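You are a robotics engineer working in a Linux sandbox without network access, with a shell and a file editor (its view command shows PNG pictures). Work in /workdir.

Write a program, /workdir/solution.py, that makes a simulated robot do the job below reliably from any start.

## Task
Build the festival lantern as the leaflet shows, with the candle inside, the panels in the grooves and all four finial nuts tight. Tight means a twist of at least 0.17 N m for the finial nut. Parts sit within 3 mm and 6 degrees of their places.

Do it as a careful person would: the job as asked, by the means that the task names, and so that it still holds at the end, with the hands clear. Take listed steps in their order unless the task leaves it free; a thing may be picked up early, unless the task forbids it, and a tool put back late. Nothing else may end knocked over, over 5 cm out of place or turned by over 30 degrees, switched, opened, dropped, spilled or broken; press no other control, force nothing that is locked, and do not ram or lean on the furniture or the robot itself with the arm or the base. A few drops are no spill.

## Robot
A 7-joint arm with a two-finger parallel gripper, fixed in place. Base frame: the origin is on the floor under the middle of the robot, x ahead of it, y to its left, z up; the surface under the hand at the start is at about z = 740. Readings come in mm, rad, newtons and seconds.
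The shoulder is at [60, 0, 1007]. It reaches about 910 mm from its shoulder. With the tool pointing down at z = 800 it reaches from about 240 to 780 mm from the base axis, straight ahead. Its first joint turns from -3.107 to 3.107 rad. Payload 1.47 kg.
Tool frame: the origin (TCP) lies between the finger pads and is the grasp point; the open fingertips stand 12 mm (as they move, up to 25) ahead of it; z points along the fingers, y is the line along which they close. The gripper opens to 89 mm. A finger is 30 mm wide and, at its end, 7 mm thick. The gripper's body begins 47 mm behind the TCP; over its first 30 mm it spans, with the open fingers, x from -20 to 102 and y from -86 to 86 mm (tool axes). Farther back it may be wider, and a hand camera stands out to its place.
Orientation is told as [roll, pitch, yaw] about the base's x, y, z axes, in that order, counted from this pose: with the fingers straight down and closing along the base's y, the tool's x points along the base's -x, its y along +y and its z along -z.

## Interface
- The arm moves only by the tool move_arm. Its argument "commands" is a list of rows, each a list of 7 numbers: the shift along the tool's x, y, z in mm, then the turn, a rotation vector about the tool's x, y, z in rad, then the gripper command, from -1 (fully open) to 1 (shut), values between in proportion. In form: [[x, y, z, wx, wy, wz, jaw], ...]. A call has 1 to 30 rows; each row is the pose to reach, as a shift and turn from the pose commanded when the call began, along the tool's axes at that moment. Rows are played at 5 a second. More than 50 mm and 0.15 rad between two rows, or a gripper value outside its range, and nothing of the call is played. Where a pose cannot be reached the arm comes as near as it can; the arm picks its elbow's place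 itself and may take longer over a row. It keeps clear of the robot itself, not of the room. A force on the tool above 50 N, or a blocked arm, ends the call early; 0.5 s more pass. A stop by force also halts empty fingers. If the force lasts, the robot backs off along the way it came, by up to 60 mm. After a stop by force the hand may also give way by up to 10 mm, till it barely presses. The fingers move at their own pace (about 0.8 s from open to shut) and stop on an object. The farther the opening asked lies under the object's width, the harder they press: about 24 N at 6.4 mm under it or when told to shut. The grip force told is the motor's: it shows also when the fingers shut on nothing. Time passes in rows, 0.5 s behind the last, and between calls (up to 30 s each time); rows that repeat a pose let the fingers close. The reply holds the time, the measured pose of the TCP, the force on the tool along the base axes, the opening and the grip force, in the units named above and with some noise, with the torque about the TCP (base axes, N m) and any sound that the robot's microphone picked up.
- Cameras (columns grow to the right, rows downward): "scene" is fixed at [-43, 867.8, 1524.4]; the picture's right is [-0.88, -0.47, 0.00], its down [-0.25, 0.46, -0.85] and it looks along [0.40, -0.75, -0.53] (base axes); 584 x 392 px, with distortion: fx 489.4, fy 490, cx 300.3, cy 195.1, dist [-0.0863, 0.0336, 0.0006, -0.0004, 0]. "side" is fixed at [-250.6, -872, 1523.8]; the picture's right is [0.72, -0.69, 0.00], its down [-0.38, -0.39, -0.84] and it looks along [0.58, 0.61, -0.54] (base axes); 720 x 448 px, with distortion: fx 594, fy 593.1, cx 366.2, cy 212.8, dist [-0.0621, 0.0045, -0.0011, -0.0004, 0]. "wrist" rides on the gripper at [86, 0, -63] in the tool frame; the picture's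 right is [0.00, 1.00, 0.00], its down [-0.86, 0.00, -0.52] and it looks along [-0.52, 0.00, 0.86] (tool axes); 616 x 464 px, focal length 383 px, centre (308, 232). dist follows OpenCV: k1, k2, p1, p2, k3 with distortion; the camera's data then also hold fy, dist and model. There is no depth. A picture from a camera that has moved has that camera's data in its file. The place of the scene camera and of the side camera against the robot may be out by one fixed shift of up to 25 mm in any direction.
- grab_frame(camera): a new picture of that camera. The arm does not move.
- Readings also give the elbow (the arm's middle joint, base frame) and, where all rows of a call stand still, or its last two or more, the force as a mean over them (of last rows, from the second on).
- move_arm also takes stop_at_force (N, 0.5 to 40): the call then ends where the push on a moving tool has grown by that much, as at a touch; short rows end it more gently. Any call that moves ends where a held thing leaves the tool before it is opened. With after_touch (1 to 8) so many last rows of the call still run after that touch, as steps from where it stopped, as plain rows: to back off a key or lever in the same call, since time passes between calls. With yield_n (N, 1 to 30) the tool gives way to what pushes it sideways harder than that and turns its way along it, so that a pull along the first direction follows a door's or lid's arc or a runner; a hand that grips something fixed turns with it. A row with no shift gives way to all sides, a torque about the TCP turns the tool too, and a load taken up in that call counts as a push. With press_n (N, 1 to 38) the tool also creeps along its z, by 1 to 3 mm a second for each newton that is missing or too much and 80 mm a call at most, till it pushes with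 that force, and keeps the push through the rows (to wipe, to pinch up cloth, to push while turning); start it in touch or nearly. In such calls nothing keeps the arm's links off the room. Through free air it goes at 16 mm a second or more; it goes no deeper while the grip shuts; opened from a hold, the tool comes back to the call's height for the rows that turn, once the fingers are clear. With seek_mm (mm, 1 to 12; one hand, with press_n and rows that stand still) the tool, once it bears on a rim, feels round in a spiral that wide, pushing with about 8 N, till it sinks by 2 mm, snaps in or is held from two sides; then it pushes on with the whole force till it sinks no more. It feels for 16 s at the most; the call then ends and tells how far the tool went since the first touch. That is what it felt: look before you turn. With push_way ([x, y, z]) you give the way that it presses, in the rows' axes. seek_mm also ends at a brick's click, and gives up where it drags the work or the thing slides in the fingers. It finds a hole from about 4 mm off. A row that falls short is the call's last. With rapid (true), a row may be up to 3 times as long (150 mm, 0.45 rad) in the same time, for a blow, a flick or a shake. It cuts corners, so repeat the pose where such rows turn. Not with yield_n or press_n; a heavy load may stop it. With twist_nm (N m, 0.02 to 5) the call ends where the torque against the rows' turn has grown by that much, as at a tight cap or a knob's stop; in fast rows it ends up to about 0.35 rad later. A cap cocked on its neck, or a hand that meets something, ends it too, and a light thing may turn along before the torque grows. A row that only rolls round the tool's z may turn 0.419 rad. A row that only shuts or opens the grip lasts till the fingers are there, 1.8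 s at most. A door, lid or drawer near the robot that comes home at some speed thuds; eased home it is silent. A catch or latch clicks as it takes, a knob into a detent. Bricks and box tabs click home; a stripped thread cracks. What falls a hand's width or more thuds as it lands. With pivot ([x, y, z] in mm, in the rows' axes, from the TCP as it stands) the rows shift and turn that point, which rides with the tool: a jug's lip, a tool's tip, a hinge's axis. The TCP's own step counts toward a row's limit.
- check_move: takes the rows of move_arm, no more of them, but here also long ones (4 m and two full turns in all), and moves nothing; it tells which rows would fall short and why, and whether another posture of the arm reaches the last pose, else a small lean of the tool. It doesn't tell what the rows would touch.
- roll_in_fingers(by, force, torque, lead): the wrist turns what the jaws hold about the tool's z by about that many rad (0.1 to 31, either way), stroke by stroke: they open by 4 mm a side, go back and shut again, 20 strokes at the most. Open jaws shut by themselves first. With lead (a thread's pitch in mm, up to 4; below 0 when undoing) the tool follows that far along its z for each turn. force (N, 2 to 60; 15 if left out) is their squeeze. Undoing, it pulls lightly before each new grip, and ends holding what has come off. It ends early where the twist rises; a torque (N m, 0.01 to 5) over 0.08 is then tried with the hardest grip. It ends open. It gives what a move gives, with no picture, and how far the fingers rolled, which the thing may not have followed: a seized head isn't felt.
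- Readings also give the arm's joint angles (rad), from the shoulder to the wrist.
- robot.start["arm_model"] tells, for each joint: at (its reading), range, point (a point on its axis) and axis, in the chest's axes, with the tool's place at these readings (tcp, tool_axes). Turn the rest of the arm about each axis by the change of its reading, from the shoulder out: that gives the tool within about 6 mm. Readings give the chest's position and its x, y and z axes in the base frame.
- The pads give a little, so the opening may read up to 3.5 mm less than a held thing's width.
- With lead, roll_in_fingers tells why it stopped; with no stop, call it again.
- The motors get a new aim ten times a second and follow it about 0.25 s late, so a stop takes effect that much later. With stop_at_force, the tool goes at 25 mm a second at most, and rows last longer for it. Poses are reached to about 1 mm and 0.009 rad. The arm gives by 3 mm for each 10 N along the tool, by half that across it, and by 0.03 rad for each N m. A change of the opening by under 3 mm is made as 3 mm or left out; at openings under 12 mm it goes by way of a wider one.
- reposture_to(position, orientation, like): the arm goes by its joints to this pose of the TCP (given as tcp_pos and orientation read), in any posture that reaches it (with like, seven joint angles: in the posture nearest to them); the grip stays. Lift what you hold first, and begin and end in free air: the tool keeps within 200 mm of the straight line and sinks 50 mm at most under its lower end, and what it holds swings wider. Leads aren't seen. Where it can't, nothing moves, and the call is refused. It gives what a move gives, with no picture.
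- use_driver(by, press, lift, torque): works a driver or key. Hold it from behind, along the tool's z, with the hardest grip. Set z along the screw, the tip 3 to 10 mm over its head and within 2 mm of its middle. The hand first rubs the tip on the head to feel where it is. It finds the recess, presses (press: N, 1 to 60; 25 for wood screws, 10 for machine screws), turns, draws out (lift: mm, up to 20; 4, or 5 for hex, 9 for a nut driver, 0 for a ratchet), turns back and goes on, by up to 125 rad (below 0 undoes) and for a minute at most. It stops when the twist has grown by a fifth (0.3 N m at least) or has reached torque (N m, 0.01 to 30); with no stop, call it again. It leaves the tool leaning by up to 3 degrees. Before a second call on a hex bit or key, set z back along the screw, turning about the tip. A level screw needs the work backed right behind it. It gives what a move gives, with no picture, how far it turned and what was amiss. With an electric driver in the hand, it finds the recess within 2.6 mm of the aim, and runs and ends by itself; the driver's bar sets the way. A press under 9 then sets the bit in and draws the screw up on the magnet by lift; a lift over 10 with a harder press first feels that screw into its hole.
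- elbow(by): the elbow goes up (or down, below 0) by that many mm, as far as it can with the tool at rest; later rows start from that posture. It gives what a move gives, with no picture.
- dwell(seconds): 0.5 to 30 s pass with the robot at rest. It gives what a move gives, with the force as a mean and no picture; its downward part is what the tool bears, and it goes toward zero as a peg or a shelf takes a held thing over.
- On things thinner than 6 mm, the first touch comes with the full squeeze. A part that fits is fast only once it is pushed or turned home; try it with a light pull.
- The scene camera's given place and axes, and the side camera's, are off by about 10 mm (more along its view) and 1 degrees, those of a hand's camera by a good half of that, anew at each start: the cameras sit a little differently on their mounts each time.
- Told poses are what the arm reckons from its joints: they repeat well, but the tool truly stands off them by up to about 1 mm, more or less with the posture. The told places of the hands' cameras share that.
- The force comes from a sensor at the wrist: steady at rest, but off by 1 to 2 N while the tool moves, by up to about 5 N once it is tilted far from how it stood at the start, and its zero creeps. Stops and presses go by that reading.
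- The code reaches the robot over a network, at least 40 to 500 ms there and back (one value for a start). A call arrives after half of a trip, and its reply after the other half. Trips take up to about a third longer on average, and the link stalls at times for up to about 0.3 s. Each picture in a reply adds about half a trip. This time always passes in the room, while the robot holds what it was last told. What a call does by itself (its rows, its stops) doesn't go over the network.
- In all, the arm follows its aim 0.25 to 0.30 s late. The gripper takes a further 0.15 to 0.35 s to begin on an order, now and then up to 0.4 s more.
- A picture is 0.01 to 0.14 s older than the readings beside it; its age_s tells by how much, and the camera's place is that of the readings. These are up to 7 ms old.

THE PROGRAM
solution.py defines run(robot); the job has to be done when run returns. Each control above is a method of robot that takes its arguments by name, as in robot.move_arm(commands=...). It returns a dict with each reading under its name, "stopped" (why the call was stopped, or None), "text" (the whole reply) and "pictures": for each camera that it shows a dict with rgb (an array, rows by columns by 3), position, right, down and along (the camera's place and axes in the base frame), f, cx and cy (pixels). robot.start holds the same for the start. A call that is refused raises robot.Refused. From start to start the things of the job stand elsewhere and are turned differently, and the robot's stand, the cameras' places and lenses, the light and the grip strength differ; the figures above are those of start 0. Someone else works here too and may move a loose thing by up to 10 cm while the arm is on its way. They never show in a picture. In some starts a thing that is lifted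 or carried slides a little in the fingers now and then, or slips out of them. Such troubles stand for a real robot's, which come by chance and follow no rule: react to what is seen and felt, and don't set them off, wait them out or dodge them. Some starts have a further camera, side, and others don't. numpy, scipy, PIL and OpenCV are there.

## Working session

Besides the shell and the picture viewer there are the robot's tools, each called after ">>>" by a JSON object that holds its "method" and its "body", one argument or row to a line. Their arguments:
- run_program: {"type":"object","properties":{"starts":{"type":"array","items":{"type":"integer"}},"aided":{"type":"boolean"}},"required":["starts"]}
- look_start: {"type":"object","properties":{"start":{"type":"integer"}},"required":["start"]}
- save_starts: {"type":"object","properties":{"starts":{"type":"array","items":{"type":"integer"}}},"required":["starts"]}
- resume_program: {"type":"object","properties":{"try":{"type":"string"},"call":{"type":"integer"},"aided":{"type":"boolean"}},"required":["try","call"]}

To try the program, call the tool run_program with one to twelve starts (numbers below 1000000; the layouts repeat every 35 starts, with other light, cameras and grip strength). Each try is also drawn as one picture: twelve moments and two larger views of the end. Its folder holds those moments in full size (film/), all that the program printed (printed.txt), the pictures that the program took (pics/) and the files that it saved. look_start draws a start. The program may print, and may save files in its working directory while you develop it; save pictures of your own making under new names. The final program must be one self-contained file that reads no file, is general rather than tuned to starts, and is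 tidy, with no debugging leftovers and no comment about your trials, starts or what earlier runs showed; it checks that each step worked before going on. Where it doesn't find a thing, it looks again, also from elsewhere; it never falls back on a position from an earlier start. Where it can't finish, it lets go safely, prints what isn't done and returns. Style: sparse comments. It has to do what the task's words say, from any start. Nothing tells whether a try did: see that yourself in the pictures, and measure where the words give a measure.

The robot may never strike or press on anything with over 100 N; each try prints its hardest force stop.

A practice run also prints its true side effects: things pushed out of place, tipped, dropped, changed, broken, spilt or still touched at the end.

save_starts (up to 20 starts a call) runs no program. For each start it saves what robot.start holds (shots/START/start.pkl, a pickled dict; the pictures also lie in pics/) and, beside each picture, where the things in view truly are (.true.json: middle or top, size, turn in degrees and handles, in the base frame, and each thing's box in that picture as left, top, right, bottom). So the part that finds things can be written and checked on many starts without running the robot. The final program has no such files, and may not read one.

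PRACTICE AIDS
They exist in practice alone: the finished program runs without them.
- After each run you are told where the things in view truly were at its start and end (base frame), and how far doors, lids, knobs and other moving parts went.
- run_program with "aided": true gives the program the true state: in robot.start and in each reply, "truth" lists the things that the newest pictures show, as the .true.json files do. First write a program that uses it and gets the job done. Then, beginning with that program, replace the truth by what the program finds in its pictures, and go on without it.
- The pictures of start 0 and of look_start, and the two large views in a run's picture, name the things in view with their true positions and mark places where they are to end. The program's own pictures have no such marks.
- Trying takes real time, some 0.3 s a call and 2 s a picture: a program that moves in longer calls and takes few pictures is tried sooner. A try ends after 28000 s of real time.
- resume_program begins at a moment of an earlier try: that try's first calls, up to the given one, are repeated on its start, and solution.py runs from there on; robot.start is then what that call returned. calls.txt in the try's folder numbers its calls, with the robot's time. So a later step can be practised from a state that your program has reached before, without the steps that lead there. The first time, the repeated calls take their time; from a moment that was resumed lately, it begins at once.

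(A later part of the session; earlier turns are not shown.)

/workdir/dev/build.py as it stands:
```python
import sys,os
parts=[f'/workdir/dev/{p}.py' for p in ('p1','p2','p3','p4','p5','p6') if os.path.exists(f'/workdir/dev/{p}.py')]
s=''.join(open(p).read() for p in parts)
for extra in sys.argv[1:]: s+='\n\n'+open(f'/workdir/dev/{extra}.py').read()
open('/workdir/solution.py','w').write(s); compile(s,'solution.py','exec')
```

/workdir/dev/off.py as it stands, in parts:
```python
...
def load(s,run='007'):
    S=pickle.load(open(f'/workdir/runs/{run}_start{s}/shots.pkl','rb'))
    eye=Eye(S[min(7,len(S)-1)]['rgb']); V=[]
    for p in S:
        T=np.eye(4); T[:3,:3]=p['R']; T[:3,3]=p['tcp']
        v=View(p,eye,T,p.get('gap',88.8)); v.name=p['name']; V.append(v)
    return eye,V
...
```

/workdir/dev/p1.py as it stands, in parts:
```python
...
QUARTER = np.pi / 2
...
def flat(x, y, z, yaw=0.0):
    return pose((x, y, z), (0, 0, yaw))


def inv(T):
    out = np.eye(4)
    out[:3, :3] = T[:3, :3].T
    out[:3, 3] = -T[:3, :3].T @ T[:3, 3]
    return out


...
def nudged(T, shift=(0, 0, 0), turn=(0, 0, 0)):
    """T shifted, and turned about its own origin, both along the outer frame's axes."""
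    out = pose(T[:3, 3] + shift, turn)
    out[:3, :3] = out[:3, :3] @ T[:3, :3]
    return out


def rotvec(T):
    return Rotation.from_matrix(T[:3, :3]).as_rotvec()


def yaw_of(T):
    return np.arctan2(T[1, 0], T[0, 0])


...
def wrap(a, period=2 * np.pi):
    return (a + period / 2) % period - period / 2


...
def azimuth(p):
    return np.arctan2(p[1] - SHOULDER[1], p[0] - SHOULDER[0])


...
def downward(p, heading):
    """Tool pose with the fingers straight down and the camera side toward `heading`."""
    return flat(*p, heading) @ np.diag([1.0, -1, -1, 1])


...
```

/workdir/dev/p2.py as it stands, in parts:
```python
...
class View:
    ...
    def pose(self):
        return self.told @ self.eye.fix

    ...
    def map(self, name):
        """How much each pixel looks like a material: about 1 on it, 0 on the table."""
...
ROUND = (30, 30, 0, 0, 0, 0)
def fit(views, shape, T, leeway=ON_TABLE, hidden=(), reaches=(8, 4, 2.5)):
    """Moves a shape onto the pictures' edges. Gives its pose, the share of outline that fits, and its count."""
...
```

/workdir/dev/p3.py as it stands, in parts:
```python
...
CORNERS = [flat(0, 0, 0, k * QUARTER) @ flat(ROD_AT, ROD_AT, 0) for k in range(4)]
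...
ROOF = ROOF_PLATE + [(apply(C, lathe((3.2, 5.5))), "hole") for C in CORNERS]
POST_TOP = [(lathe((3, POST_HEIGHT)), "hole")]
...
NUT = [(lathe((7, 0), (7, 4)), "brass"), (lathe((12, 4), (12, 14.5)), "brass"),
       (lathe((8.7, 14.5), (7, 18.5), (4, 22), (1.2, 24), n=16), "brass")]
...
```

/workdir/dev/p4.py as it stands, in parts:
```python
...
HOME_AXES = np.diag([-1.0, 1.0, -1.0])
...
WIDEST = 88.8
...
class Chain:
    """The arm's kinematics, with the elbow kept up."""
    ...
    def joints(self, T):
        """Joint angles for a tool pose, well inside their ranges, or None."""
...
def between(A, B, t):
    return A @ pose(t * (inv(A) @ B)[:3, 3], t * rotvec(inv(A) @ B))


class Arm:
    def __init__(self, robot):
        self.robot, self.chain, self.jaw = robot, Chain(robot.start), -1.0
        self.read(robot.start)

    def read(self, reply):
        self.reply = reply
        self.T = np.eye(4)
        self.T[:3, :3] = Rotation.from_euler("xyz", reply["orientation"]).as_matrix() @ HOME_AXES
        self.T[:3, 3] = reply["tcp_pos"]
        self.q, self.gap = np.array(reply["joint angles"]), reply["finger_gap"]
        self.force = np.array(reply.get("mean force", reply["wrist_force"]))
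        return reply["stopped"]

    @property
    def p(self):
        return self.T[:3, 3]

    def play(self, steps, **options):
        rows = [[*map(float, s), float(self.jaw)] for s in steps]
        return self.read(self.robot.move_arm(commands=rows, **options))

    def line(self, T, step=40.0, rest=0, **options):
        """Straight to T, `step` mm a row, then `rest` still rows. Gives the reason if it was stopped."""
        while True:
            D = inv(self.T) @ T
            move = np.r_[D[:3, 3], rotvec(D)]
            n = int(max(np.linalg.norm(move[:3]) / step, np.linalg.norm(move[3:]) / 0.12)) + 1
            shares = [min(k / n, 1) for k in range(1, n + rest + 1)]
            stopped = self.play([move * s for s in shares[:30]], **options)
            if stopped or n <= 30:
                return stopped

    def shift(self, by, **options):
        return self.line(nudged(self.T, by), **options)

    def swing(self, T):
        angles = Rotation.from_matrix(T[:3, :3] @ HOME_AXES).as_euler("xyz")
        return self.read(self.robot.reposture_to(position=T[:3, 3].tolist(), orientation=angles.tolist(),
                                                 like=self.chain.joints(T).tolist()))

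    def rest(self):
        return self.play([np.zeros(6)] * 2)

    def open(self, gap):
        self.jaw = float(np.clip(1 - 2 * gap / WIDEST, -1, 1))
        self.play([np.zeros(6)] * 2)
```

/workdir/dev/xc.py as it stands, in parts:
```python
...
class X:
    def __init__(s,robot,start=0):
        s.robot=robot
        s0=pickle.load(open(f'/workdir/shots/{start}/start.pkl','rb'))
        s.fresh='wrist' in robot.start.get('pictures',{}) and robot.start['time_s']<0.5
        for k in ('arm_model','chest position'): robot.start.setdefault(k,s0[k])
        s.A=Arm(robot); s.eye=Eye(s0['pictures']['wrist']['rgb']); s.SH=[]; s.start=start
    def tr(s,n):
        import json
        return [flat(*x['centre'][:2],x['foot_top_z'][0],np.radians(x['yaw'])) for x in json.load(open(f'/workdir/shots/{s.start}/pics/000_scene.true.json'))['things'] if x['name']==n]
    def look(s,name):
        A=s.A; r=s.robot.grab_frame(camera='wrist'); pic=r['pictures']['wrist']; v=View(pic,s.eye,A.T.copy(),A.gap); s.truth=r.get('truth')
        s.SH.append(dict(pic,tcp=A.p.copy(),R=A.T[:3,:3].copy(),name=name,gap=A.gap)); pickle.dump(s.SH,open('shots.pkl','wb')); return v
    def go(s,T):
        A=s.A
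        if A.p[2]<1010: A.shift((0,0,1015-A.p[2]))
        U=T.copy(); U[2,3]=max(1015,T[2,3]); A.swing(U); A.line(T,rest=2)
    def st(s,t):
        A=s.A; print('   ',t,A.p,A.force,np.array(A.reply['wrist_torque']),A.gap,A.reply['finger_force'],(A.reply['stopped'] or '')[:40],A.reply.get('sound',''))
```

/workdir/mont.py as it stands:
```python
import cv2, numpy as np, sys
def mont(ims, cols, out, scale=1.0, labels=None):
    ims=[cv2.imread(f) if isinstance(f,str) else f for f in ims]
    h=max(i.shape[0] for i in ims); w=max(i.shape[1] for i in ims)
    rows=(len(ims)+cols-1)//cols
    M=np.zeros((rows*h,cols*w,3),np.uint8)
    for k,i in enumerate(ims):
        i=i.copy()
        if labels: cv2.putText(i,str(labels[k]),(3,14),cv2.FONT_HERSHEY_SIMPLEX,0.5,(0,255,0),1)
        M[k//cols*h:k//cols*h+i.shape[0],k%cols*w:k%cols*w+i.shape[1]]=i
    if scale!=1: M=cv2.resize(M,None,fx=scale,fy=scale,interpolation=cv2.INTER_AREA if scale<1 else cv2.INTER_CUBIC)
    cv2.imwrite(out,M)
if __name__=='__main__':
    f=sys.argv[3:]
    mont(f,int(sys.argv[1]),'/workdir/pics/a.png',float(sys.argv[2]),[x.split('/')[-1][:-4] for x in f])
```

```bash
cd /workdir && python3 - <<'EOF'
exec(open('dev/off.py').read())
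eye,V=load(0,'009')
D=[inv(v.tool)@v.told for v in V]
D0=D[0]
for v,d in list(zip(V,D))[:40]:
    e=d@inv(D0); t=v.told@inv(D0)
    print(f'{v.name:12s}',d[:3,3],np.degrees(rotvec(e)),'tilt read',np.degrees(v.tool[:2,2]),'tilt cam',np.degrees(t[:2,2]))
print(json.load(open('runs/009_start0/pics/003_wrist.json')))
EOF
```

```text
base         [ 87.11  -0.9  -63.61] [0. 0. 0.] tilt read [ 0.02 -0.18] tilt cam [ 0.02 -0.18]
base         [ 87.03  -0.85 -63.6 ] [-0.11  0.15  0.05] tilt read [0. 0.] tilt cam [-0.03 -0.18]
base         [ 86.99  -0.4  -63.63] [-0.15  0.04  0.06] tilt read [0.1  0.05] tilt cam [ 0.2  -0.06]
base         [ 87.22  -0.65 -63.57] [-0.2  -0.04  0.01] tilt read [-0.04 -0.16] tilt cam [ 0.15 -0.1 ]
survey       [ 87.03  -0.72 -63.08] [-0.18  0.09  0.05] tilt read [ 23.33 -18.47] tilt cam [ 23.27 -18.66]
survey       [ 87.05  -0.69 -63.64] [-0.25  0.1   0.06] tilt read [29.39  0.99] tilt cam [29.49  0.74]
candle       [ 86.95  -0.89 -63.65] [-0.21  0.14  0.07] tilt read [-0.23 -0.  ] tilt cam [-0.09 -0.21]
candle_held  [ 87.05  -0.83 -63.67] [-0.23  0.09  0.01] tilt read [-0.15  0.06] tilt cam [ 0.03 -0.11]
candle_in    [ 87.08  -0.9  -63.87] [-0.25  0.11 -0.04] tilt read [-0.15  0.05] tilt cam [ 0.05 -0.13]
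post         [ 87.18  -0.97 -63.4 ] [-0.15 -0.03  0.02] tilt read [-0.23 -0.17] tilt cam [-0.09 -0.11]
post_pre     [ 87.14  -0.68 -63.78] [-0.14  0.01  0.02] tilt read [ 0.16 -0.02] tilt cam [0.27 0.07]
post_grip    [ 87.12  -0.82 -63.58] [-0.16  0.    0.02] tilt read [ 0.16 -0.02] tilt cam [0.29 0.08]
post_held    [ 87.09  -0.84 -63.48] [-0.12  0.12  0.09] tilt read [-0.12  0.52] tilt cam [-0.17  0.36]
post_in      [ 87.15  -0.79 -62.93] [-0.09  0.03  0.11] tilt read [-0.31 -0.27] tilt cam [-0.38 -0.34]
post         [ 87.23  -0.71 -63.24] [-0.12 -0.06  0.02] tilt read [ 0.08 -0.3 ] tilt cam [ 0.22 -0.27]
post_pre     [ 87.21  -0.68 -63.64] [-0.2  -0.02  0.07] tilt read [-0.29  0.  ] tilt cam [-0.11  0.1 ]
post_grip    [ 86.85  -0.57 -63.54] [-0.1  -0.01  0.08] tilt read [-0.19  0.07] tilt cam [-0.11  0.12]
post_held    [ 87.3  -0.8 -63.6] [-0.14  0.08  0.05] tilt read [0. 0.] tilt cam [-0.09 -0.13]
post_in      [ 87.12  -0.88 -63.5 ] [-0.14  0.07  0.06] tilt read [0. 0.] tilt cam [-0.09 -0.12]
post         [ 86.82  -0.69 -63.3 ] [-0.11  0.03  0.09] tilt read [-0.09 -0.07] tilt cam [-0.02  0.02]
post_pre     [ 86.9   -0.75 -63.5 ] [-0.22  0.03  0.07] tilt read [-0.18 -0.14] tilt cam [-0.03  0.02]
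post_grip    [ 86.92  -0.61 -63.4 ] [-0.21  0.03  0.08] tilt read [-0.18 -0.14] tilt cam [-0.04  0.01]
post_held    [ 86.9   -0.78 -63.41] [-0.16  0.05  0.03] tilt read [-0.33  0.29] tilt cam [-0.45  0.18]
post_in      [ 87.21  -0.89 -63.4 ] [-0.12  0.08  0.05] tilt read [0.16 0.07] tilt cam [ 0.08 -0.05]
post         [ 87.05  -0.67 -63.67] [-0.22  0.04  0.09] tilt read [-0.02 -0.16] tilt cam [0.13 0.  ]
post_pre     [ 87.15  -0.97 -63.67] [-0.22  0.04  0.08] tilt read [-0.02 -0.16] tilt cam [0.13 0.  ]
post_grip    [ 87.05  -0.97 -63.49] [-0.11  0.01  0.09] tilt read [-0.15  0.39] tilt cam [-0.07  0.47]
post_held    [ 86.92  -0.63 -63.73] [-0.07  0.14  0.03] tilt read [-0.35  0.21] tilt cam [-0.36  0.06]
post_in      [ 87.13  -0.67 -63.08] [-0.07  0.04  0.02] tilt read [-0.15  0.05] tilt cam [-0.2  -0.01]
posts_in     [ 87.12  -1.   -63.39] [-0.03  0.08  0.01] tilt read [-0.13  0.01] tilt cam [-0.13 -0.08]
posts_in     [ 86.87  -0.7  -63.47] [-0.22  0.1  -0.04] tilt read [-0.1  -0.05] tilt cam [ 0.08 -0.21]
posts_in     [ 86.81  -0.94 -63.5 ] [-0.17 -0.    0.05] tilt read [0.1  0.05] tilt cam [0.26 0.13]
panel_across [ 87.1   -0.43 -63.68] [-0.24  0.05  0.04] tilt read [-0.12 -0.17] tilt cam [-0.08 -0.41]
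panel_along  [ 87.19  -1.29 -63.27] [-0.14  0.07  0.01] tilt read [0.23 0.11] tilt cam [0.1  0.04]
panel_pre    [ 87.1   -0.89 -63.47] [-0.14  0.05  0.02] tilt read [0.23 0.11] tilt cam [0.09 0.06]
panel_grip   [ 87.11  -0.79 -63.37] [-0.11  0.06  0.  ] tilt read [0.23 0.11] tilt cam [0.12 0.05]
panel_held   [ 86.95  -0.56 -63.4 ] [-0.15  0.11  0.05] tilt read [0. 0.] tilt cam [-0.09 -0.17]
panel_in     [ 87.25  -0.63 -63.2 ] [-0.15  0.07  0.1 ] tilt read [0. 0.] tilt cam [-0.11 -0.13]
panel_across [ 87.41  -0.81 -63.3 ] [-0.17  0.05  0.07] tilt read [-0.01 -0.29] tilt cam [ 0.04 -0.46]
panel_along  [ 87.33  -0.74 -63.6 ] [-0.04  0.1   0.05] tilt read [0. 0.] tilt cam [-0.05 -0.1 ]
{'position': [452.5, -194.3, 1018.6], 'right': [-0.4048, 0.9144, -0.0053], 'down': [0.7816, 0.3491, 0.5168], 'along': [0.4744, 0.205, -0.8561], 'f': 383.4, 'cx': 308.0, 'cy': 232.0, 'age_s': 0.024}
```

View /workdir/runs/009_start0/film.png

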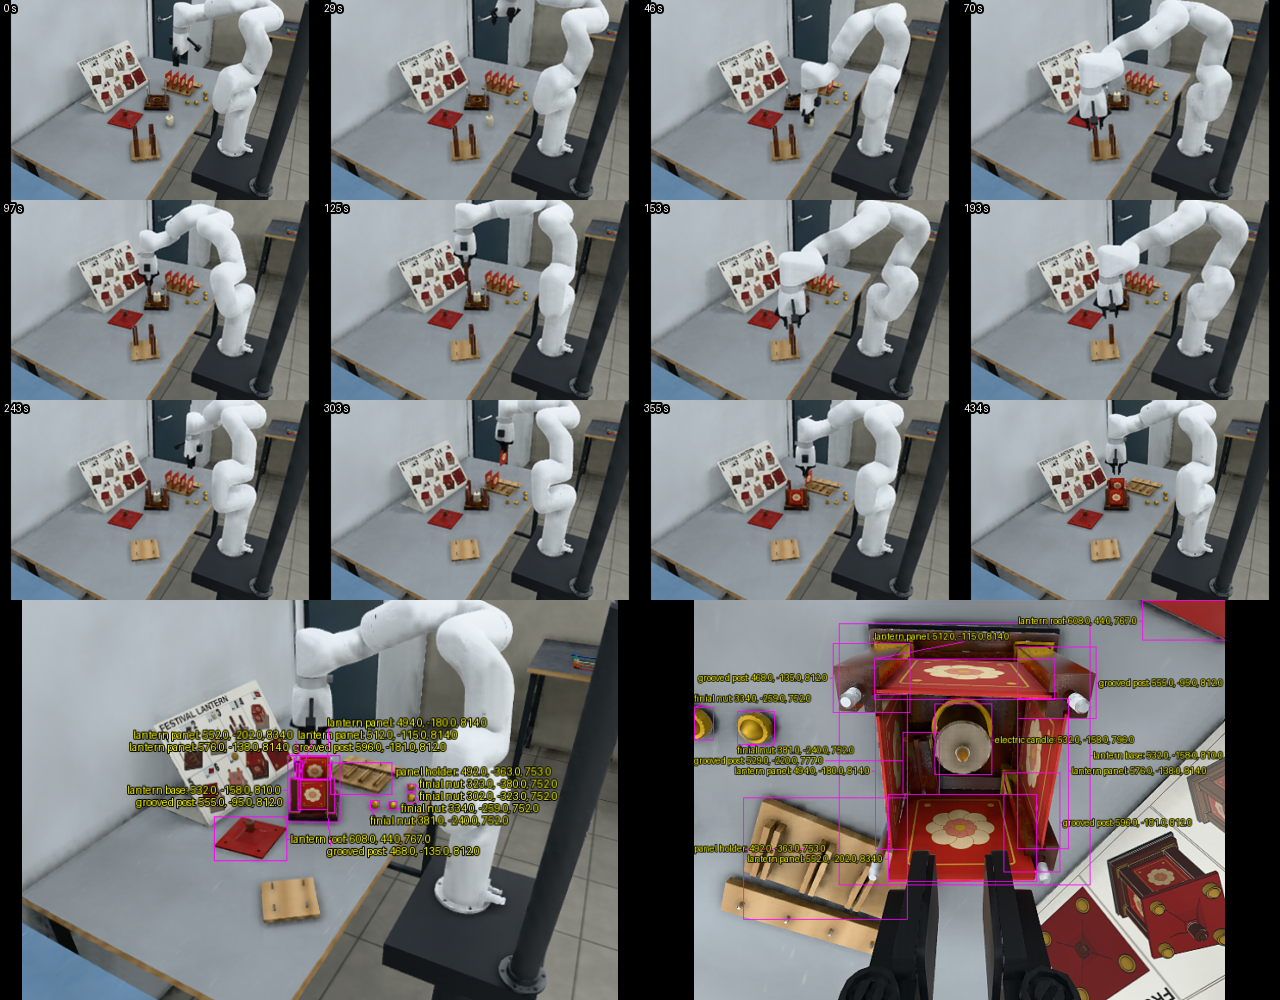

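```bash
cd /workdir && python3 - <<'EOF'
exec(open('dev/off.py').read())
eye,V=load(0,'009')
I=[32,33,35,36,37,38,39,41,42,43,57,58]
mont([V[i].rgb[:,:,::-1] for i in I],4,'pics/a.png',0.75,[V[i].name for i in I])
EOF
```

```text
(no output)
```

View /workdir/pics/a.png

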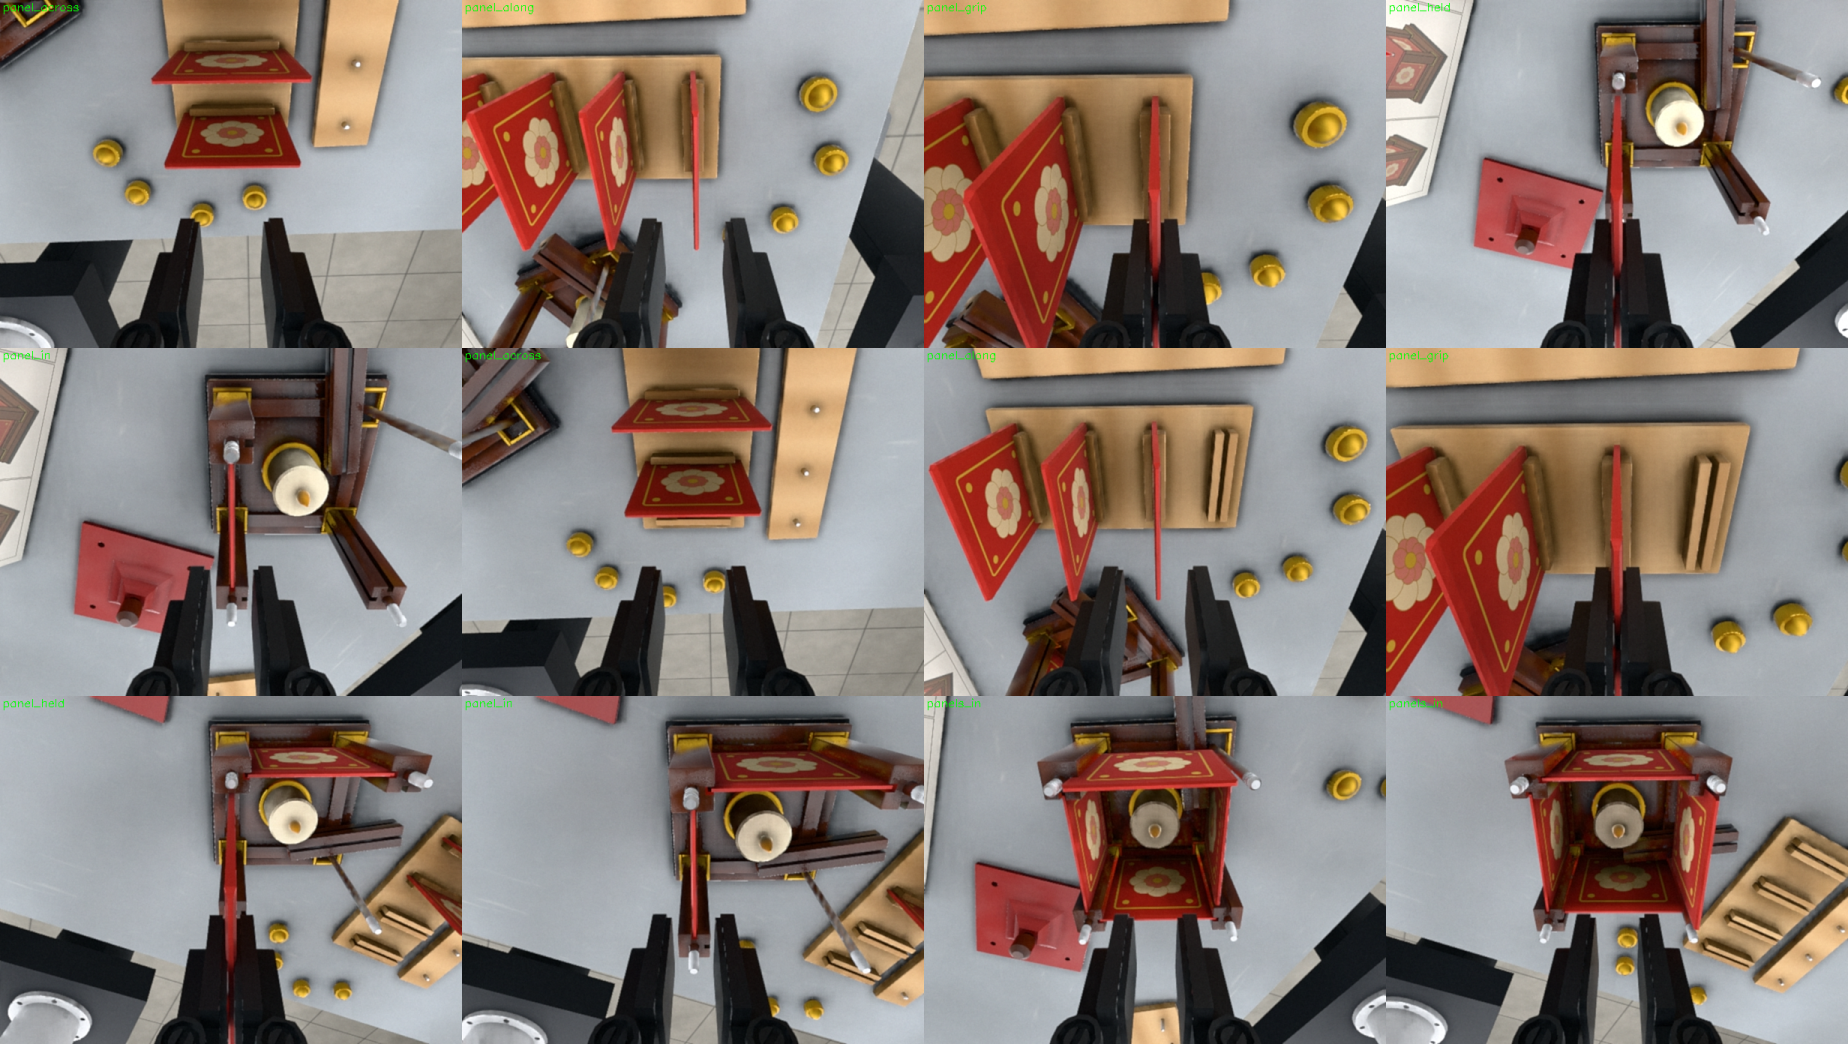

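```bash
cd /workdir && python3 - <<'EOF'
s=open('dev/p4.py').read()
i=s.index('class Arm:')
s=s[:i]+'''class Arm:
    """The robot's controls. T is the measured tool pose, aim the commanded one."""

    def __init__(self, robot):
        self.robot, self.chain, self.jaw = robot, Chain(robot.start), -1.0
        self.read(robot.start)
        self.aim = self.T

    def read(self, reply):
        self.reply = reply
        self.T = np.eye(4)
        self.T[:3, :3] = Rotation.from_euler("xyz", reply["orientation"]).as_matrix() @ HOME_AXES
        self.T[:3, 3] = reply["tcp_pos"]
        self.q, self.gap = np.array(reply["joint angles"]), reply["finger_gap"]
        self.force = np.array(reply["wrist_force"])
        return reply["stopped"]

    @property
    def p(self):
        return self.T[:3, 3]

    def play(self, path, **options):
        """Moves through a list of poses. Gives the reason if it was stopped."""
        steps = [inv(self.aim) @ T for T in path]
        rows = [[*map(float, D[:3, 3]), *map(float, rotvec(D)), self.jaw] for D in steps]
        stopped = self.read(self.robot.move_arm(commands=rows, **options))
        if stopped:
            way = [between(A, B, t) for A, B in zip([self.aim] + path, path) for t in np.linspace(0, 1, 9)]
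            near = min(way, key=lambda T: mismatch(T, self.T))
            self.aim = near if mismatch(near, self.T) < 1.5 else self.T
        else:
            self.aim = path[-1]
        return stopped

    def line(self, T, step=40.0, rest=0, **options):
        """Straight to T, `step` mm a row, then `rest` still rows."""
        path = stepped(self.aim, T, step) + [T] * rest
        for k in range(0, len(path), 30):
            stopped = self.play(path[k:k + 30], **options)
            if stopped:
                return stopped

    def shift(self, by, **options):
        return self.line(nudged(self.aim, by), **options)

    def swing(self, T):
        angles = Rotation.from_matrix(T[:3, :3] @ HOME_AXES).as_euler("xyz")
        stopped = self.read(self.robot.reposture_to(position=T[:3, 3].tolist(), orientation=angles.tolist(),
                                                    like=self.chain.joints(T).tolist()))
        self.aim = self.T if stopped else T
        return stopped

    def rest(self):
        return self.play([self.aim] * 2)

    def open(self, gap):
        self.jaw = float(np.clip(1 - 2 * gap / WIDEST, -1, 1))
        self.rest()
'''
s=s.replace('''class Arm:''','''def stepped(A, B, step):
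    D = inv(A) @ B
    n = int(max(np.linalg.norm(D[:3, 3]) / step, np.linalg.norm(rotvec(D)) / 0.12) - 1e-6) + 1
    return [between(A, B, k / n) for k in range(1, n + 1)]


def mismatch(A, B):
    D = inv(A) @ B
    return np.linalg.norm(np.r_[D[:3, 3], 100 * rotvec(D)])


class Arm:''')
open('dev/p4.py','w').write(s)
EOF
cat >> dev/xc.py <<'EOF'
    def peck(s,T,depth,spacing=1.3,name=''):
        A=s.A
        pts=[(0,0)]+[(spacing*np.cos(a),spacing*np.sin(a)) for a in np.arange(6)*np.pi/3]+[(2*spacing*np.cos(a),2*spacing*np.sin(a)) for a in np.arange(12)*np.pi/6]
        for o in pts:
            U=nudged(T,(*o,0)); A.line(U,rest=1)
            if not A.line(nudged(U,(0,0,-depth)),step=1.5,stop_at_force=3): s.st(f'{name} in {o}'); return True
            s.st(f'{name} stuck {np.round(o,1)}')
        return False
EOF
cat > dev/x4.py <<'EOF'
def run(robot):
    x=X(robot); A,eye,look,go,st,tr=x.A,x.eye,x.look,x.go,x.st,x.tr
    eye.fix,B=pickle.load(open('/workdir/dev/state0.pkl','rb'))
    yb=yaw_of(B); h=azimuth(B[:3,3]); hb=h+wrap(yb-h,QUARTER)
    C=tr('electric candle')[0]; A.open(60); go(downward(C[:3,3]+[0,0,50],0)); A.open(32)
    go(downward(B[:3,3]+[0,0,215],hb))
    A.line(downward(B[:3,3]+[0,0,90],hb),step=25,rest=1); A.line(downward(B[:3,3]+[0,0,55],hb),step=2,stop_at_force=4); st('down')
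    A.open(52); A.shift((0,0,140),rest=2)
    for k,P in enumerate(tr('grooved post')):
        A.open(38)
        tg=B@CORNERS[k]@flat(0,0,0,np.pi)
        j=min(range(4),key=lambda j:max(abs(wrap(yaw_of(P)+j*QUARTER-azimuth(P[:3,3]))),abs(wrap(yaw_of(tg)+j*QUARTER-h))))
        G=downward([0,0,100],j*QUARTER)
        go(nudged(P@G,(0,0,70))); v=look('post'); P,q,n=fit([v],POST_TOP,P,ROUND)
        A.line(P@G,step=15,rest=1); A.open(10); A.shift((0,0,30),step=6)
        T=nudged(tg@G,(0,0,141+6)); go(T); look('post_held')
        if not x.peck(T,22,name='post'): return
        A.line(downward([*A.aim[:2,3],740+100+32],yaw_of(T)),step=5,stop_at_force=8)
        A.shift((0,0,-22),step=2,stop_at_force=6); st('seat')
        A.open(34); A.shift((0,0,70),step=15,rest=1); look('post_in')
    for dh in (-1.6,0,1.6):
        go(downward(B[:3,3]+[0,0,215],hb+dh)); look('posts_in')
    print('POSTS DONE',A.reply['time_s'])
    for k,P in enumerate(tr('lantern panel')):
        A.open(24)
        tg=B@flat(0,0,0,k*QUARTER)@flat(0,48,22)
        hp=azimuth(P[:3,3])+wrap(yaw_of(P)-azimuth(P[:3,3]),np.pi); ht=h+wrap(yaw_of(tg)-h,np.pi)
        go(downward(P[:3,3]+[0,0,94],hp)); A.open(0); A.shift((0,0,30),step=6)
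        off=[(0,0),(0,0),(1.5,0),(0,1.5)][k]
        T=downward(tg[:3,3]+[0,0,100+94+6],ht)@pose((*off,0)); go(T); look('panel_held')
        if not x.peck(T,22,name='panel'): return
        A.line(downward([*A.aim[:2,3],762+94+14],ht),step=5,stop_at_force=8); st('slide')
        A.shift((0,0,-22),step=2,stop_at_force=6); st('seat')
        A.open(16); A.shift((0,0,70),step=15,rest=1); look('panel_in')
    for dh in (-1.6,0,1.6):
        go(downward(B[:3,3]+[0,0,215],hb+dh)); look('panels_in')
    print('PANELS DONE',A.reply['time_s'])
    R=tr('lantern roof')[0]; hr=azimuth(R[:3,3])+wrap(yaw_of(R)-azimuth(R[:3,3]),QUARTER)
    A.open(44); go(downward(R[:3,3]+[0,0,150],hr)); v=look('roof'); R,q,n=fit([v],ROOF,R); print('roof',R[:3,3],np.degrees(yaw_of(R)),q,n)
    hr=hr+wrap(yaw_of(R)-hr,QUARTER)
    G=inv(R)@downward(R[:3,3]+[0,0,55],hr)
    A.line(R@G,step=15,rest=1); look('roof_pre'); A.open(10); st('grip'); look('roof_grip'); A.shift((0,0,30),step=6); st('lift')
    T=downward(B[:3,3]+[0,0,141+55+6],hb); go(T); look('roof_held'); st('hover')
    if not x.peck(T,14,name='roof'): return
    A.shift((0,0,-22),step=2,stop_at_force=6); st('seat'); look('roof_on')
    A.open(40); A.shift((0,0,90),step=15,rest=1); look('roof_in')
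    for dh in (-1.6,0,1.6):
        go(downward(B[:3,3]+[0,0,260],hb+dh)); look('roof_in')
    print('ROOF DONE',A.reply['time_s'])
    N=tr('finial nut')[0]
    A.open(44); go(downward(N[:3,3]+[0,0,110],0)); v=look('nut'); N,q,n=fit([v],NUT,N,ROUND); print('nut',N[:3,3],q,n)
    A.line(downward(N[:3,3]+[0,0,28],0),step=15,rest=1); look('nut_pre'); A.open(10); st('grip'); look('nut_grip'); A.shift((0,0,30),step=6); st('lift')
    T=downward((B@CORNERS[0])[:3,3]+[0,0,141+28+6],hb); go(T); look('nut_held'); st('hover')
    A.shift((0,0,-20),step=1,stop_at_force=3); st('nut down'); look('nut_on')
EOF
python3 dev/build.py xc x4
```

```text
(no output)
```

>>> {"method": "run_program", "body": {
  "starts": [0],
  "aided": true
}}

```text
start 0: the program ran to its end; ended at 507 s after 262 calls; force stops 0; side effects: lantern nut0 is still touched; picture: runs/011_start0/film.png
truly, at the start (base frame, mm): lantern base middle [532.0, -158.0, 810.0], turned -65.0 degrees; electric candle middle [382.0, -17.0, 774.0], turned -77.0 degrees; lantern roof middle [608.0, 44.0, 767.0], turned 6.0 degrees; grooved post middle [402.0, 249.0, 802.0], turned -53.0 degrees; grooved post middle [444.0, 193.0, 802.0], turned 37.0 degrees; grooved post middle [346.0, 207.0, 802.0], turned 127.0 degrees; grooved post middle [388.0, 151.0, 802.0], turned -143.0 degrees; lantern panel middle [416.0, -360.0, 799.0], turned -92.0 degrees; lantern panel middle [466.0, -362.0, 799.0], turned -92.0 degrees; lantern panel middle [516.0, -363.0, 799.0], turned -92.0 degrees; lantern panel middle [566.0, -365.0, 799.0], turned -92.0 degrees; finial nut middle [381.0, -240.0, 752.0], turned -67.0 degrees; finial nut middle [302.0, -323.0, 752.0], turned 16.0 degrees; finial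 nut middle [323.0, -380.0, 752.0], turned 130.0 degrees; finial nut middle [334.0, -259.0, 752.0], turned 106.0 degrees; panel holder middle [492.0, -363.0, 753.0], turned -92.0 degrees
truly, at the end (base frame, mm): lantern base middle [532.0, -158.0, 810.0], turned -65.0 degrees; electric candle middle [532.0, -159.0, 796.0], turned -52.0 degrees; lantern roof middle [533.0, -159.0, 889.0], turned 25.0 degrees; grooved post middle [596.0, -182.0, 812.0], turned 115.0 degrees; grooved post middle [555.0, -94.0, 812.0], turned -154.0 degrees; grooved post middle [468.0, -135.0, 812.0], turned -66.0 degrees; grooved post middle [509.0, -222.0, 812.0], turned 25.0 degrees; lantern panel middle [576.0, -138.0, 814.0], turned -65.0 degrees; lantern panel middle [512.0, -115.0, 814.0], turned 25.0 degrees; lantern panel middle [489.0, -179.0, 814.0], turned -65.0 degrees; lantern panel middle [553.0, -202.0, 814.0], turned 25.0 degrees; finial nut middle [596.0, -181.0, 886.0], turned -44.0 degrees; finial nut middle [302.0, -323.0, 752.0], turned 16.0 degrees; finial nut middle [323.0, -380.0, 752.0], turned 130.0 degrees; finial nut middle [334.0, -259.0, 752.0], turned 106.0 degrees; leaflet middle [818.0, -157.0, 873.0], turned -94.0 degrees
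8 21.0  
    slide [ 511.8 -114.9  869.3] [ 0.4 -0.1 -0.2] [0.01 0.05 0.01] 2.8 21.0  
    seat [ 511.9 -115.1  861.6] [ 0.2 -0.1  0.8] [0.04 0.06 0.  ] 2.8 21.1 stopped in row 7: the force on the tool  
    panel stuck [0 0] [ 489.8 -180.3  955.8] [ 0.1 -0.6  0.7] [0.11 0.01 0.  ] 2.8 20.9 stopped in row 7: the force on the tool  
    panel stuck [1.3 0. ] [ 490.9 -180.1  955.9] [0.4 0.1 0.7] [-0.02  0.04  0.01] 2.8 21.2 stopped in row 7: the force on the tool  
    panel stuck [0.7 1.1] [ 490.2 -179.3  956.3] [ 0.7 -0.2  0.8] [0.03 0.07 0.  ] 2.8 20.8 stopped in row 6: the force on the tool  
    panel in (np.float64(-0.6499999999999997), np.float64(1.1258330249197703)) [ 488.6 -179.   939.9] [ 0.6 -0.2 -0.1] [0.03 0.08 0.  ] 2.8 21.2  
    slide [ 488.8 -179.1  870.2] [ 0.3 -0.4 -0.1] [0.06 0.05 0.  ] 2.8 21.0  
    seat [ 489.  -179.   860.9] [ 0.3 -0.4  0.8] [ 0.07  0.06 -0.01] 2.8 21.2 stopped in row 8: the force on the tool  
    panel stuck [0 0] [ 553.8 -202.9  959.6] [ 0.4 -0.2  0.5] [0.04 0.09 0.  ] 2.8 21.0 stopped in row 5: the force on the tool  
    panel stuck [1.3 0. ] [ 555.1 -203.5  959.6] [0.2 0.4 0.4] [-0.05  0.07  0.  ] 2.8 21.0 stopped in row 5: the force on the tool  
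    panel in (np.float64(0.6500000000000001), np.float64(1.12583302491977)) [ 553.4 -201.8  939.1] [ 0.5 -0.2 -0.2] [0.04 0.08 0.01] 2.8 21.2  
    slide [ 553.3 -201.8  870.1] [ 0.8  0.1 -0.2] [-0.02  0.12  0.  ] 2.8 20.6  
    seat [ 553.7 -201.8  864.6] [0.  0.2 0.7] [ 0.    0.06 -0.01] 2.8 20.9 stopped in row 6: the force on the tool  
PANELS DONE 423.6
roof [607.93  43.42 740.  ] 6.203432032771858 0.9727520435967303 357
    grip [607.8  43.5 795.1] [ 0.4 -0.3 -0.1] [0.03 0.09 0.01] 22.8 24.0  
    lift [608.   43.5 824.9] [ 0.5 -0.3 -1.3] [0.04 0.08 0.  ] 22.8 23.8  
    hover [ 531.8 -158.4  941.8] [ 0.4  0.  -1.1] [0.01 0.06 0.  ] 22.8 24.0  
    roof in (0, 0) [ 532.5 -158.6  928.1] [ 0.4 -0.2 -1.1] [0.04 0.06 0.  ] 22.8 23.8  
    seat [ 532.3 -158.5  916.8] [ 0.1 -0.1  0.3] [0.02 0.02 0.  ] 22.8 23.9 stopped in row 9: the force on the tool  
ROOF DONE 477.9
nut [ 380.58 -240.14  740.  ] 0.7017543859649122 40
    grip [ 380.7 -240.1  768. ] [ 0.4 -0.1 -0.1] [0.02 0.07 0.  ] 23.7 23.9  
    lift [ 380.3 -240.   797.7] [ 0.4 -0.2 -0.9] [0.03 0.06 0.  ] 23.7 23.6  
    hover [ 596.  -181.7  914.9] [ 0.1 -0.1 -0.5] [0.02 0.01 0.  ] 23.7 23.8  
    nut down [ 595.9 -181.3  901.7] [-0.3  0.7  0.3] [0.02 0.07 0.  ] 23.7 24.6 stopped in row 14: the force on the tool
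```

```bash
cd /workdir && cat runs/011_start0/printed.txt; tail -12 runs/011_start0/calls.txt | cut -c1-200
```

```text
    down [ 531.9 -158.2  812.2] [ 0.  -0.3  0.8] [0.07 0.01 0.  ] 37.5 18.8 stopped in row 12: the force on the tool 
    post stuck [0 0] [ 596.  -180.8  980.2] [-0.3  0.2  0.2] [0.05 0.03 0.  ] 20.0 23.5 stopped in row 8: the force on the tool  
    post stuck [1.3 0. ] [ 597.2 -181.6  981. ] [ 0.2 -0.3  0.1] [ 0.03 -0.01  0.  ] 20.0 23.7 stopped in row 7: the force on the tool  
    post stuck [0.7 1.1] [ 596.1 -180.8  979.6] [ 0.2 -0.2 -0.4] [0.02 0.12 0.  ] 20.0 24.5 stopped in row 7: the force on the tool  
    post in (np.float64(-0.6499999999999997), np.float64(1.1258330249197703)) [ 595.7 -180.3  965.1] [0.1 0.  0. ] [-0.01  0.02  0.  ] 20.0 23.5  
    seat [ 595.8 -180.5  862. ] [ 0.  -0.1  0.5] [0.02 0.01 0.  ] 20.0 23.3 stopped in row 9: the force on the tool  
    post stuck [0 0] [554.9 -94.3 980.3] [-0.2  0.1  0. ] [0.04 0.   0.  ] 20.0 23.7 stopped in row 7: the force on the tool  
    post stuck [1.3 0. ] [556.3 -94.8 981.5] [-0.1  0.2  0.4] [-0.04 -0.05  0.  ] 20.0 23.9 stopped in row 7: the force on the tool  
    post stuck [0.7 1.1] [555.2 -93.7 980.5] [-0.6  0.1 -0.4] [-0.04  0.03  0.  ] 20.0 24.0 stopped in row 7: the force on the tool  
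    post in (np.float64(-0.6499999999999997), np.float64(1.1258330249197703)) [554.5 -93.6 965.3] [ 0.2  0.  -0.2] [0.   0.03 0.01] 20.0 23.9  
    seat [554.7 -93.9 862.4] [ 0.4 -0.2  0.7] [0.   0.06 0.  ] 20.0 24.2 stopped in row 8: the force on the tool  
    post stuck [0 0] [ 467.8 -135.3  979.8] [ 0.1 -0.3 -0.3] [0.05 0.02 0.  ] 20.0 23.8 stopped in row 7: the force on the tool  
    post stuck [1.3 0. ] [ 469.8 -135.6  981.2] [0.2 0.1 0.4] [-0.01 -0.01  0.  ] 20.0 23.4 stopped in row 7: the force on the tool  
    post stuck [0.7 1.1] [ 468.9 -134.6  981. ] [ 0.5 -0.3  0.5] [0.06 0.06 0.  ] 20.0 24.1 stopped in row 6: the force on the tool  
    post in (np.float64(-0.6499999999999997), np.float64(1.1258330249197703)) [ 467.3 -134.7  964.9] [ 0.3 -0.7  0. ] [-0.04 -0.04  0.  ] 20.0 23.7  
    seat [ 467.6 -134.7  862.1] [ 0.4 -0.3  0.6] [-0.07 -0.03  0.  ] 20.0 23.9 stopped in row 8: the force on the tool  
    post stuck [0 0] [ 509.6 -222.2  980.8] [0.3 0.4 0.8] [-0.08  0.02  0.  ] 20.0 23.6 stopped in row 7: the force on the tool  
    post stuck [1.3 0. ] [ 510.8 -222.6  981.1] [0.3 0.2 0.4] [-0.03  0.03  0.  ] 20.0 23.6 stopped in row 7: the force on the tool  
    post stuck [0.7 1.1] [ 509.9 -221.   980.8] [ 0.3 -0.2  0.4] [ 0.02  0.02 -0.01] 20.0 23.6 stopped in row 7: the force on the tool  
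    post in (np.float64(-0.6499999999999997), np.float64(1.1258330249197703)) [ 508.6 -221.4  965.6] [ 0.3 -0.2 -0.3] [0.03 0.04 0.01] 20.0 24.3  
    seat [ 508.8 -221.3  862. ] [0.  0.3 0.1] [-0.03  0.05 -0.01] 20.0 24.0 stopped in row 8: the force on the tool  
POSTS DONE 248.0
    panel in (0, 0) [ 575.4 -137.5  940.4] [ 0.4  0.1 -0.3] [0.   0.07 0.  ] 2.8 20.9  
    slide [ 575.3 -138.   869.3] [ 0.5 -0.1 -0.1] [0.01 0.08 0.  ] 2.8 20.5  
    seat [ 576.3 -138.1  861. ] [ 0.  -0.2  0.2] [0.01 0.05 0.  ] 2.8 20.9 stopped in row 8: the force on the tool  
    panel in (0, 0) [ 511.7 -115.1  940. ] [ 0.6 -0.1  0. ] [0.04 0.09 0.  ] 2.8 21.0  
    slide [ 511.8 -114.9  869.3] [ 0.4 -0.1 -0.2] [0.01 0.05 0.01] 2.8 21.0  
    seat [ 511.9 -115.1  861.6] [ 0.2 -0.1  0.8] [0.04 0.06 0.  ] 2.8 21.1 stopped in row 7: the force on the tool  
    panel stuck [0 0] [ 489.8 -180.3  955.8] [ 0.1 -0.6  0.7] [0.11 0.01 0.  ] 2.8 20.9 stopped in row 7: the force on the tool  
    panel stuck [1.3 0. ] [ 490.9 -180.1  955.9] [0.4 0.1 0.7] [-0.02  0.04  0.01] 2.8 21.2 stopped in row 7: the force on the tool  
    panel stuck [0.7 1.1] [ 490.2 -179.3  956.3] [ 0.7 -0.2  0.8] [0.03 0.07 0.  ] 2.8 20.8 stopped in row 6: the force on the tool  
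    panel in (np.float64(-0.6499999999999997), np.float64(1.1258330249197703)) [ 488.6 -179.   939.9] [ 0.6 -0.2 -0.1] [0.03 0.08 0.  ] 2.8 21.2  
    slide [ 488.8 -179.1  870.2] [ 0.3 -0.4 -0.1] [0.06 0.05 0.  ] 2.8 21.0  
    seat [ 489.  -179.   860.9] [ 0.3 -0.4  0.8] [ 0.07  0.06 -0.01] 2.8 21.2 stopped in row 8: the force on the tool  
    panel stuck [0 0] [ 553.8 -202.9  959.6] [ 0.4 -0.2  0.5] [0.04 0.09 0.  ] 2.8 21.0 stopped in row 5: the force on the tool  
    panel stuck [1.3 0. ] [ 555.1 -203.5  959.6] [0.2 0.4 0.4] [-0.05  0.07  0.  ] 2.8 21.0 stopped in row 5: the force on the tool  
    panel in (np.float64(0.6500000000000001), np.float64(1.12583302491977)) [ 553.4 -201.8  939.1] [ 0.5 -0.2 -0.2] [0.04 0.08 0.01] 2.8 21.2  
    slide [ 553.3 -201.8  870.1] [ 0.8  0.1 -0.2] [-0.02  0.12  0.  ] 2.8 20.6  
    seat [ 553.7 -201.8  864.6] [0.  0.2 0.7] [ 0.    0.06 -0.01] 2.8 20.9 stopped in row 6: the force on the tool  
PANELS DONE 423.6
roof [607.93  43.42 740.  ] 6.203432032771858 0.9727520435967303 357
    grip [607.8  43.5 795.1] [ 0.4 -0.3 -0.1] [0.03 0.09 0.01] 22.8 24.0  
    lift [608.   43.5 824.9] [ 0.5 -0.3 -1.3] [0.04 0.08 0.  ] 22.8 23.8  
    hover [ 531.8 -158.4  941.8] [ 0.4  0.  -1.1] [0.01 0.06 0.  ] 22.8 24.0  
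    roof in (0, 0) [ 532.5 -158.6  928.1] [ 0.4 -0.2 -1.1] [0.04 0.06 0.  ] 22.8 23.8  
    seat [ 532.3 -158.5  916.8] [ 0.1 -0.1  0.3] [0.02 0.02 0.  ] 22.8 23.9 stopped in row 9: the force on the tool  
ROOF DONE 477.9
nut [ 380.58 -240.14  740.  ] 0.7017543859649122 40
    grip [ 380.7 -240.1  768. ] [ 0.4 -0.1 -0.1] [0.02 0.07 0.  ] 23.7 23.9  
    lift [ 380.3 -240.   797.7] [ 0.4 -0.2 -0.9] [0.03 0.06 0.  ] 23.7 23.6  
    hover [ 596.  -181.7  914.9] [ 0.1 -0.1 -0.5] [0.02 0.01 0.  ] 23.7 23.8  
    nut down [ 595.9 -181.3  901.7] [-0.3  0.7  0.3] [0.02 0.07 0.  ] 23.7 24.6 stopped in row 14: the force on the tool 
251 486.9 s grab_frame
252 489.4 s move_arm
253 489.8 s grab_frame
254 491.9 s move_arm
255 492.3 s grab_frame
256 494.4 s move_arm
257 496.5 s move_arm
258 499.2 s reposture_to
259 501.9 s move_arm
260 502.3 s grab_frame
261 506.2 s move_arm
262 506.7 s grab_frame
```

```bash
cd /workdir && cat > dev/x5.py <<'EOF'
def run(robot):
    x=X(robot); A,eye,look,go,st,tr=x.A,x.eye,x.look,x.go,x.st,x.tr
    A.jaw=1-20/WIDEST
    for i in range(6):
        r=robot.roll_in_fingers(by=12.6,force=15,torque=0.22,lead=0.8); A.read(r); A.aim=A.T; st('roll'); print(r['text']); look('rolled')
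        print([ (t['centre'],t['yaw']) for t in x.truth if t['name'] in('finial nut','lantern base')], [k for k in r])
        if r['stopped']: break
EOF
python3 - <<'EOF'
s=open('/workdir/dev/xc.py').read()
s=s.replace("s.fresh='wrist' in robot.start.get('pictures',{}) and robot.start['time_s']<0.5","if 'tcp_pos' not in robot.start: robot.start.update(robot.dwell(seconds=0.5))")
open('/workdir/dev/xc.py','w').write(s)
EOF
python3 dev/build.py xc x5
```

```text
(no output)
```

>>> {"method": "resume_program", "body": {
  "try": "011_start0",
  "call": 261,
  "aided": true
}}

```text
start 0: the program ran to its end; ended at 657 s after 6 calls; force stops 0; side effects: none; picture: runs/012_start0/film.png
truly, at the start (base frame, mm): lantern base middle [532.0, -158.0, 810.0], turned -65.0 degrees; electric candle middle [382.0, -17.0, 774.0], turned -77.0 degrees; lantern roof middle [608.0, 44.0, 767.0], turned 6.0 degrees; grooved post middle [402.0, 249.0, 802.0], turned -53.0 degrees; grooved post middle [444.0, 193.0, 802.0], turned 37.0 degrees; grooved post middle [346.0, 207.0, 802.0], turned 127.0 degrees; grooved post middle [388.0, 151.0, 802.0], turned -143.0 degrees; lantern panel middle [416.0, -360.0, 799.0], turned -92.0 degrees; lantern panel middle [466.0, -362.0, 799.0], turned -92.0 degrees; lantern panel middle [516.0, -363.0, 799.0], turned -92.0 degrees; lantern panel middle [566.0, -365.0, 799.0], turned -92.0 degrees; finial nut middle [381.0, -240.0, 752.0], turned -67.0 degrees; finial nut middle [302.0, -323.0, 752.0], turned 16.0 degrees; finial nut middle [323.0, -380.0, 752.0], turned 130.0 degrees; finial nut middle [334.0, -259.0, 752.0], turned 106.0 degrees; panel holder middle [492.0, -363.0, 753.0], turned -92.0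 degrees
truly, at the end (base frame, mm): lantern base middle [532.0, -159.0, 810.0], turned -65.0 degrees; electric candle middle [532.0, -159.0, 796.0], turned -53.0 degrees; lantern roof middle [533.0, -159.0, 889.0], turned 25.0 degrees; grooved post middle [596.0, -182.0, 812.0], turned 115.0 degrees; grooved post middle [556.0, -95.0, 812.0], turned -155.0 degrees; grooved post middle [469.0, -135.0, 812.0], turned -66.0 degrees; grooved post middle [509.0, -222.0, 812.0], turned 24.0 degrees; lantern panel middle [577.0, -139.0, 814.0], turned -65.0 degrees; lantern panel middle [512.0, -116.0, 814.0], turned 25.0 degrees; lantern panel middle [489.0, -179.0, 814.0], turned -65.0 degrees; lantern panel middle [553.0, -202.0, 814.0], turned 25.0 degrees; finial nut middle [596.0, -182.0, 880.0], turned -52.0 degrees; finial nut middle [302.0, -323.0, 752.0], turned 16.0 degrees; finial nut middle [323.0, -380.0, 752.0], turned 130.0 degrees; finial nut middle [334.0, -259.0, 752.0], turned 106.0 degrees; leaflet middle [818.0, -157.0, 873.0], turned -94.0 degrees
-11.0, 1254.2]
chest position: [0.2, -0.1, 1007.0]
chest axes: [[1.0, 0.0, 0.0], [0.0, 1.0, 0.0], [0.0, 0.0, 1.0]]
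fingers rolled: 12.601
strokes: 5
[([532.0, -158.0, 810.0], -65.0), ([596.0, -182.0, 884.0], -46.0), ([302.0, -323.0, 752.0], 16.0), ([323.0, -380.0, 752.0], 130.0), ([334.0, -259.0, 752.0], 106.0)] ['stopped', 'text', 'time_s', 'tcp_pos', 'orientation', 'wrist_force', 'mean force', 'wrist_torque', 'finger_gap', 'finger_force', 'joint angles', 'elbow', 'chest position', 'chest axes', 'fingers rolled', 'strokes', 'truth', 'pictures']
    roll [ 596.  -182.   898.6] [ 0.5 -0.3 -0.2] [ 0.04  0.07 -0.01] 35.6 0.2  
time_s: 598.2
tcp_pos: [596.0, -182.0, 898.6]
orientation: [0.014, 0.0, 0.388]
wrist_force: [0.5, -0.3, -0.2]
mean force: [0.53, -0.37, -0.28]
wrist_torque: [0.04, 0.07, -0.01]
finger_gap: 35.6
finger_force: 0.2
joint angles: [0.091, 0.433, -0.496, 1.726, 0.244, 1.052, 2.264]
elbow: [225.9, -10.0, 1254.0]
chest position: [0.2, -0.1, 1007.0]
chest axes: [[1.0, 0.0, 0.0], [0.0, 1.0, 0.0], [0.0, 0.0, 1.0]]
fingers rolled: 12.601
strokes: 5
[([532.0, -158.0, 810.0], -65.0), ([596.0, -182.0, 882.0], -50.0), ([302.0, -323.0, 752.0], 16.0), ([323.0, -380.0, 752.0], 130.0), ([334.0, -259.0, 752.0], 106.0)] ['stopped', 'text', 'time_s', 'tcp_pos', 'orientation', 'wrist_force', 'mean force', 'wrist_torque', 'finger_gap', 'finger_force', 'joint angles', 'elbow', 'chest position', 'chest axes', 'fingers rolled', 'strokes', 'truth', 'pictures']
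    roll [ 596.  -181.9  896.3] [ 0.3 -0.3 -0.2] [0.05 0.04 0.  ] 35.6 0.0 the twist at the wrist rose to the torqu 
time_s: 656.1
tcp_pos: [596.0, -181.9, 896.3]
orientation: [0.005, -0.017, 1.417]
wrist_force: [0.3, -0.3, -0.2]
mean force: [0.25, -0.38, -0.16]
wrist_torque: [0.05, 0.04, 0.0]
finger_gap: 35.6
finger_force: 0.0
joint angles: [-0.024, 0.414, -0.358, 1.731, 0.182, 1.038, 1.274]
elbow: [221.9, -21.9, 1256.2]
chest position: [0.2, -0.1, 1007.0]
chest axes: [[1.0, 0.0, 0.0], [0.0, 1.0, 0.0], [0.0, 0.0, 1.0]]
fingers rolled: 11.833
strokes: 6
stopped: the twist at the wrist rose to the torque asked for
[([532.0, -159.0, 810.0], -65.0), ([596.0, -182.0, 880.0], -52.0), ([302.0, -323.0, 752.0], 16.0), ([323.0, -380.0, 752.0], 130.0), ([334.0, -259.0, 752.0], 106.0)] ['stopped', 'text', 'time_s', 'tcp_pos', 'orientation', 'wrist_force', 'mean force', 'wrist_torque', 'finger_gap', 'finger_force', 'joint angles', 'elbow', 'chest position', 'chest axes', 'fingers rolled', 'strokes', 'truth', 'pictures']
```

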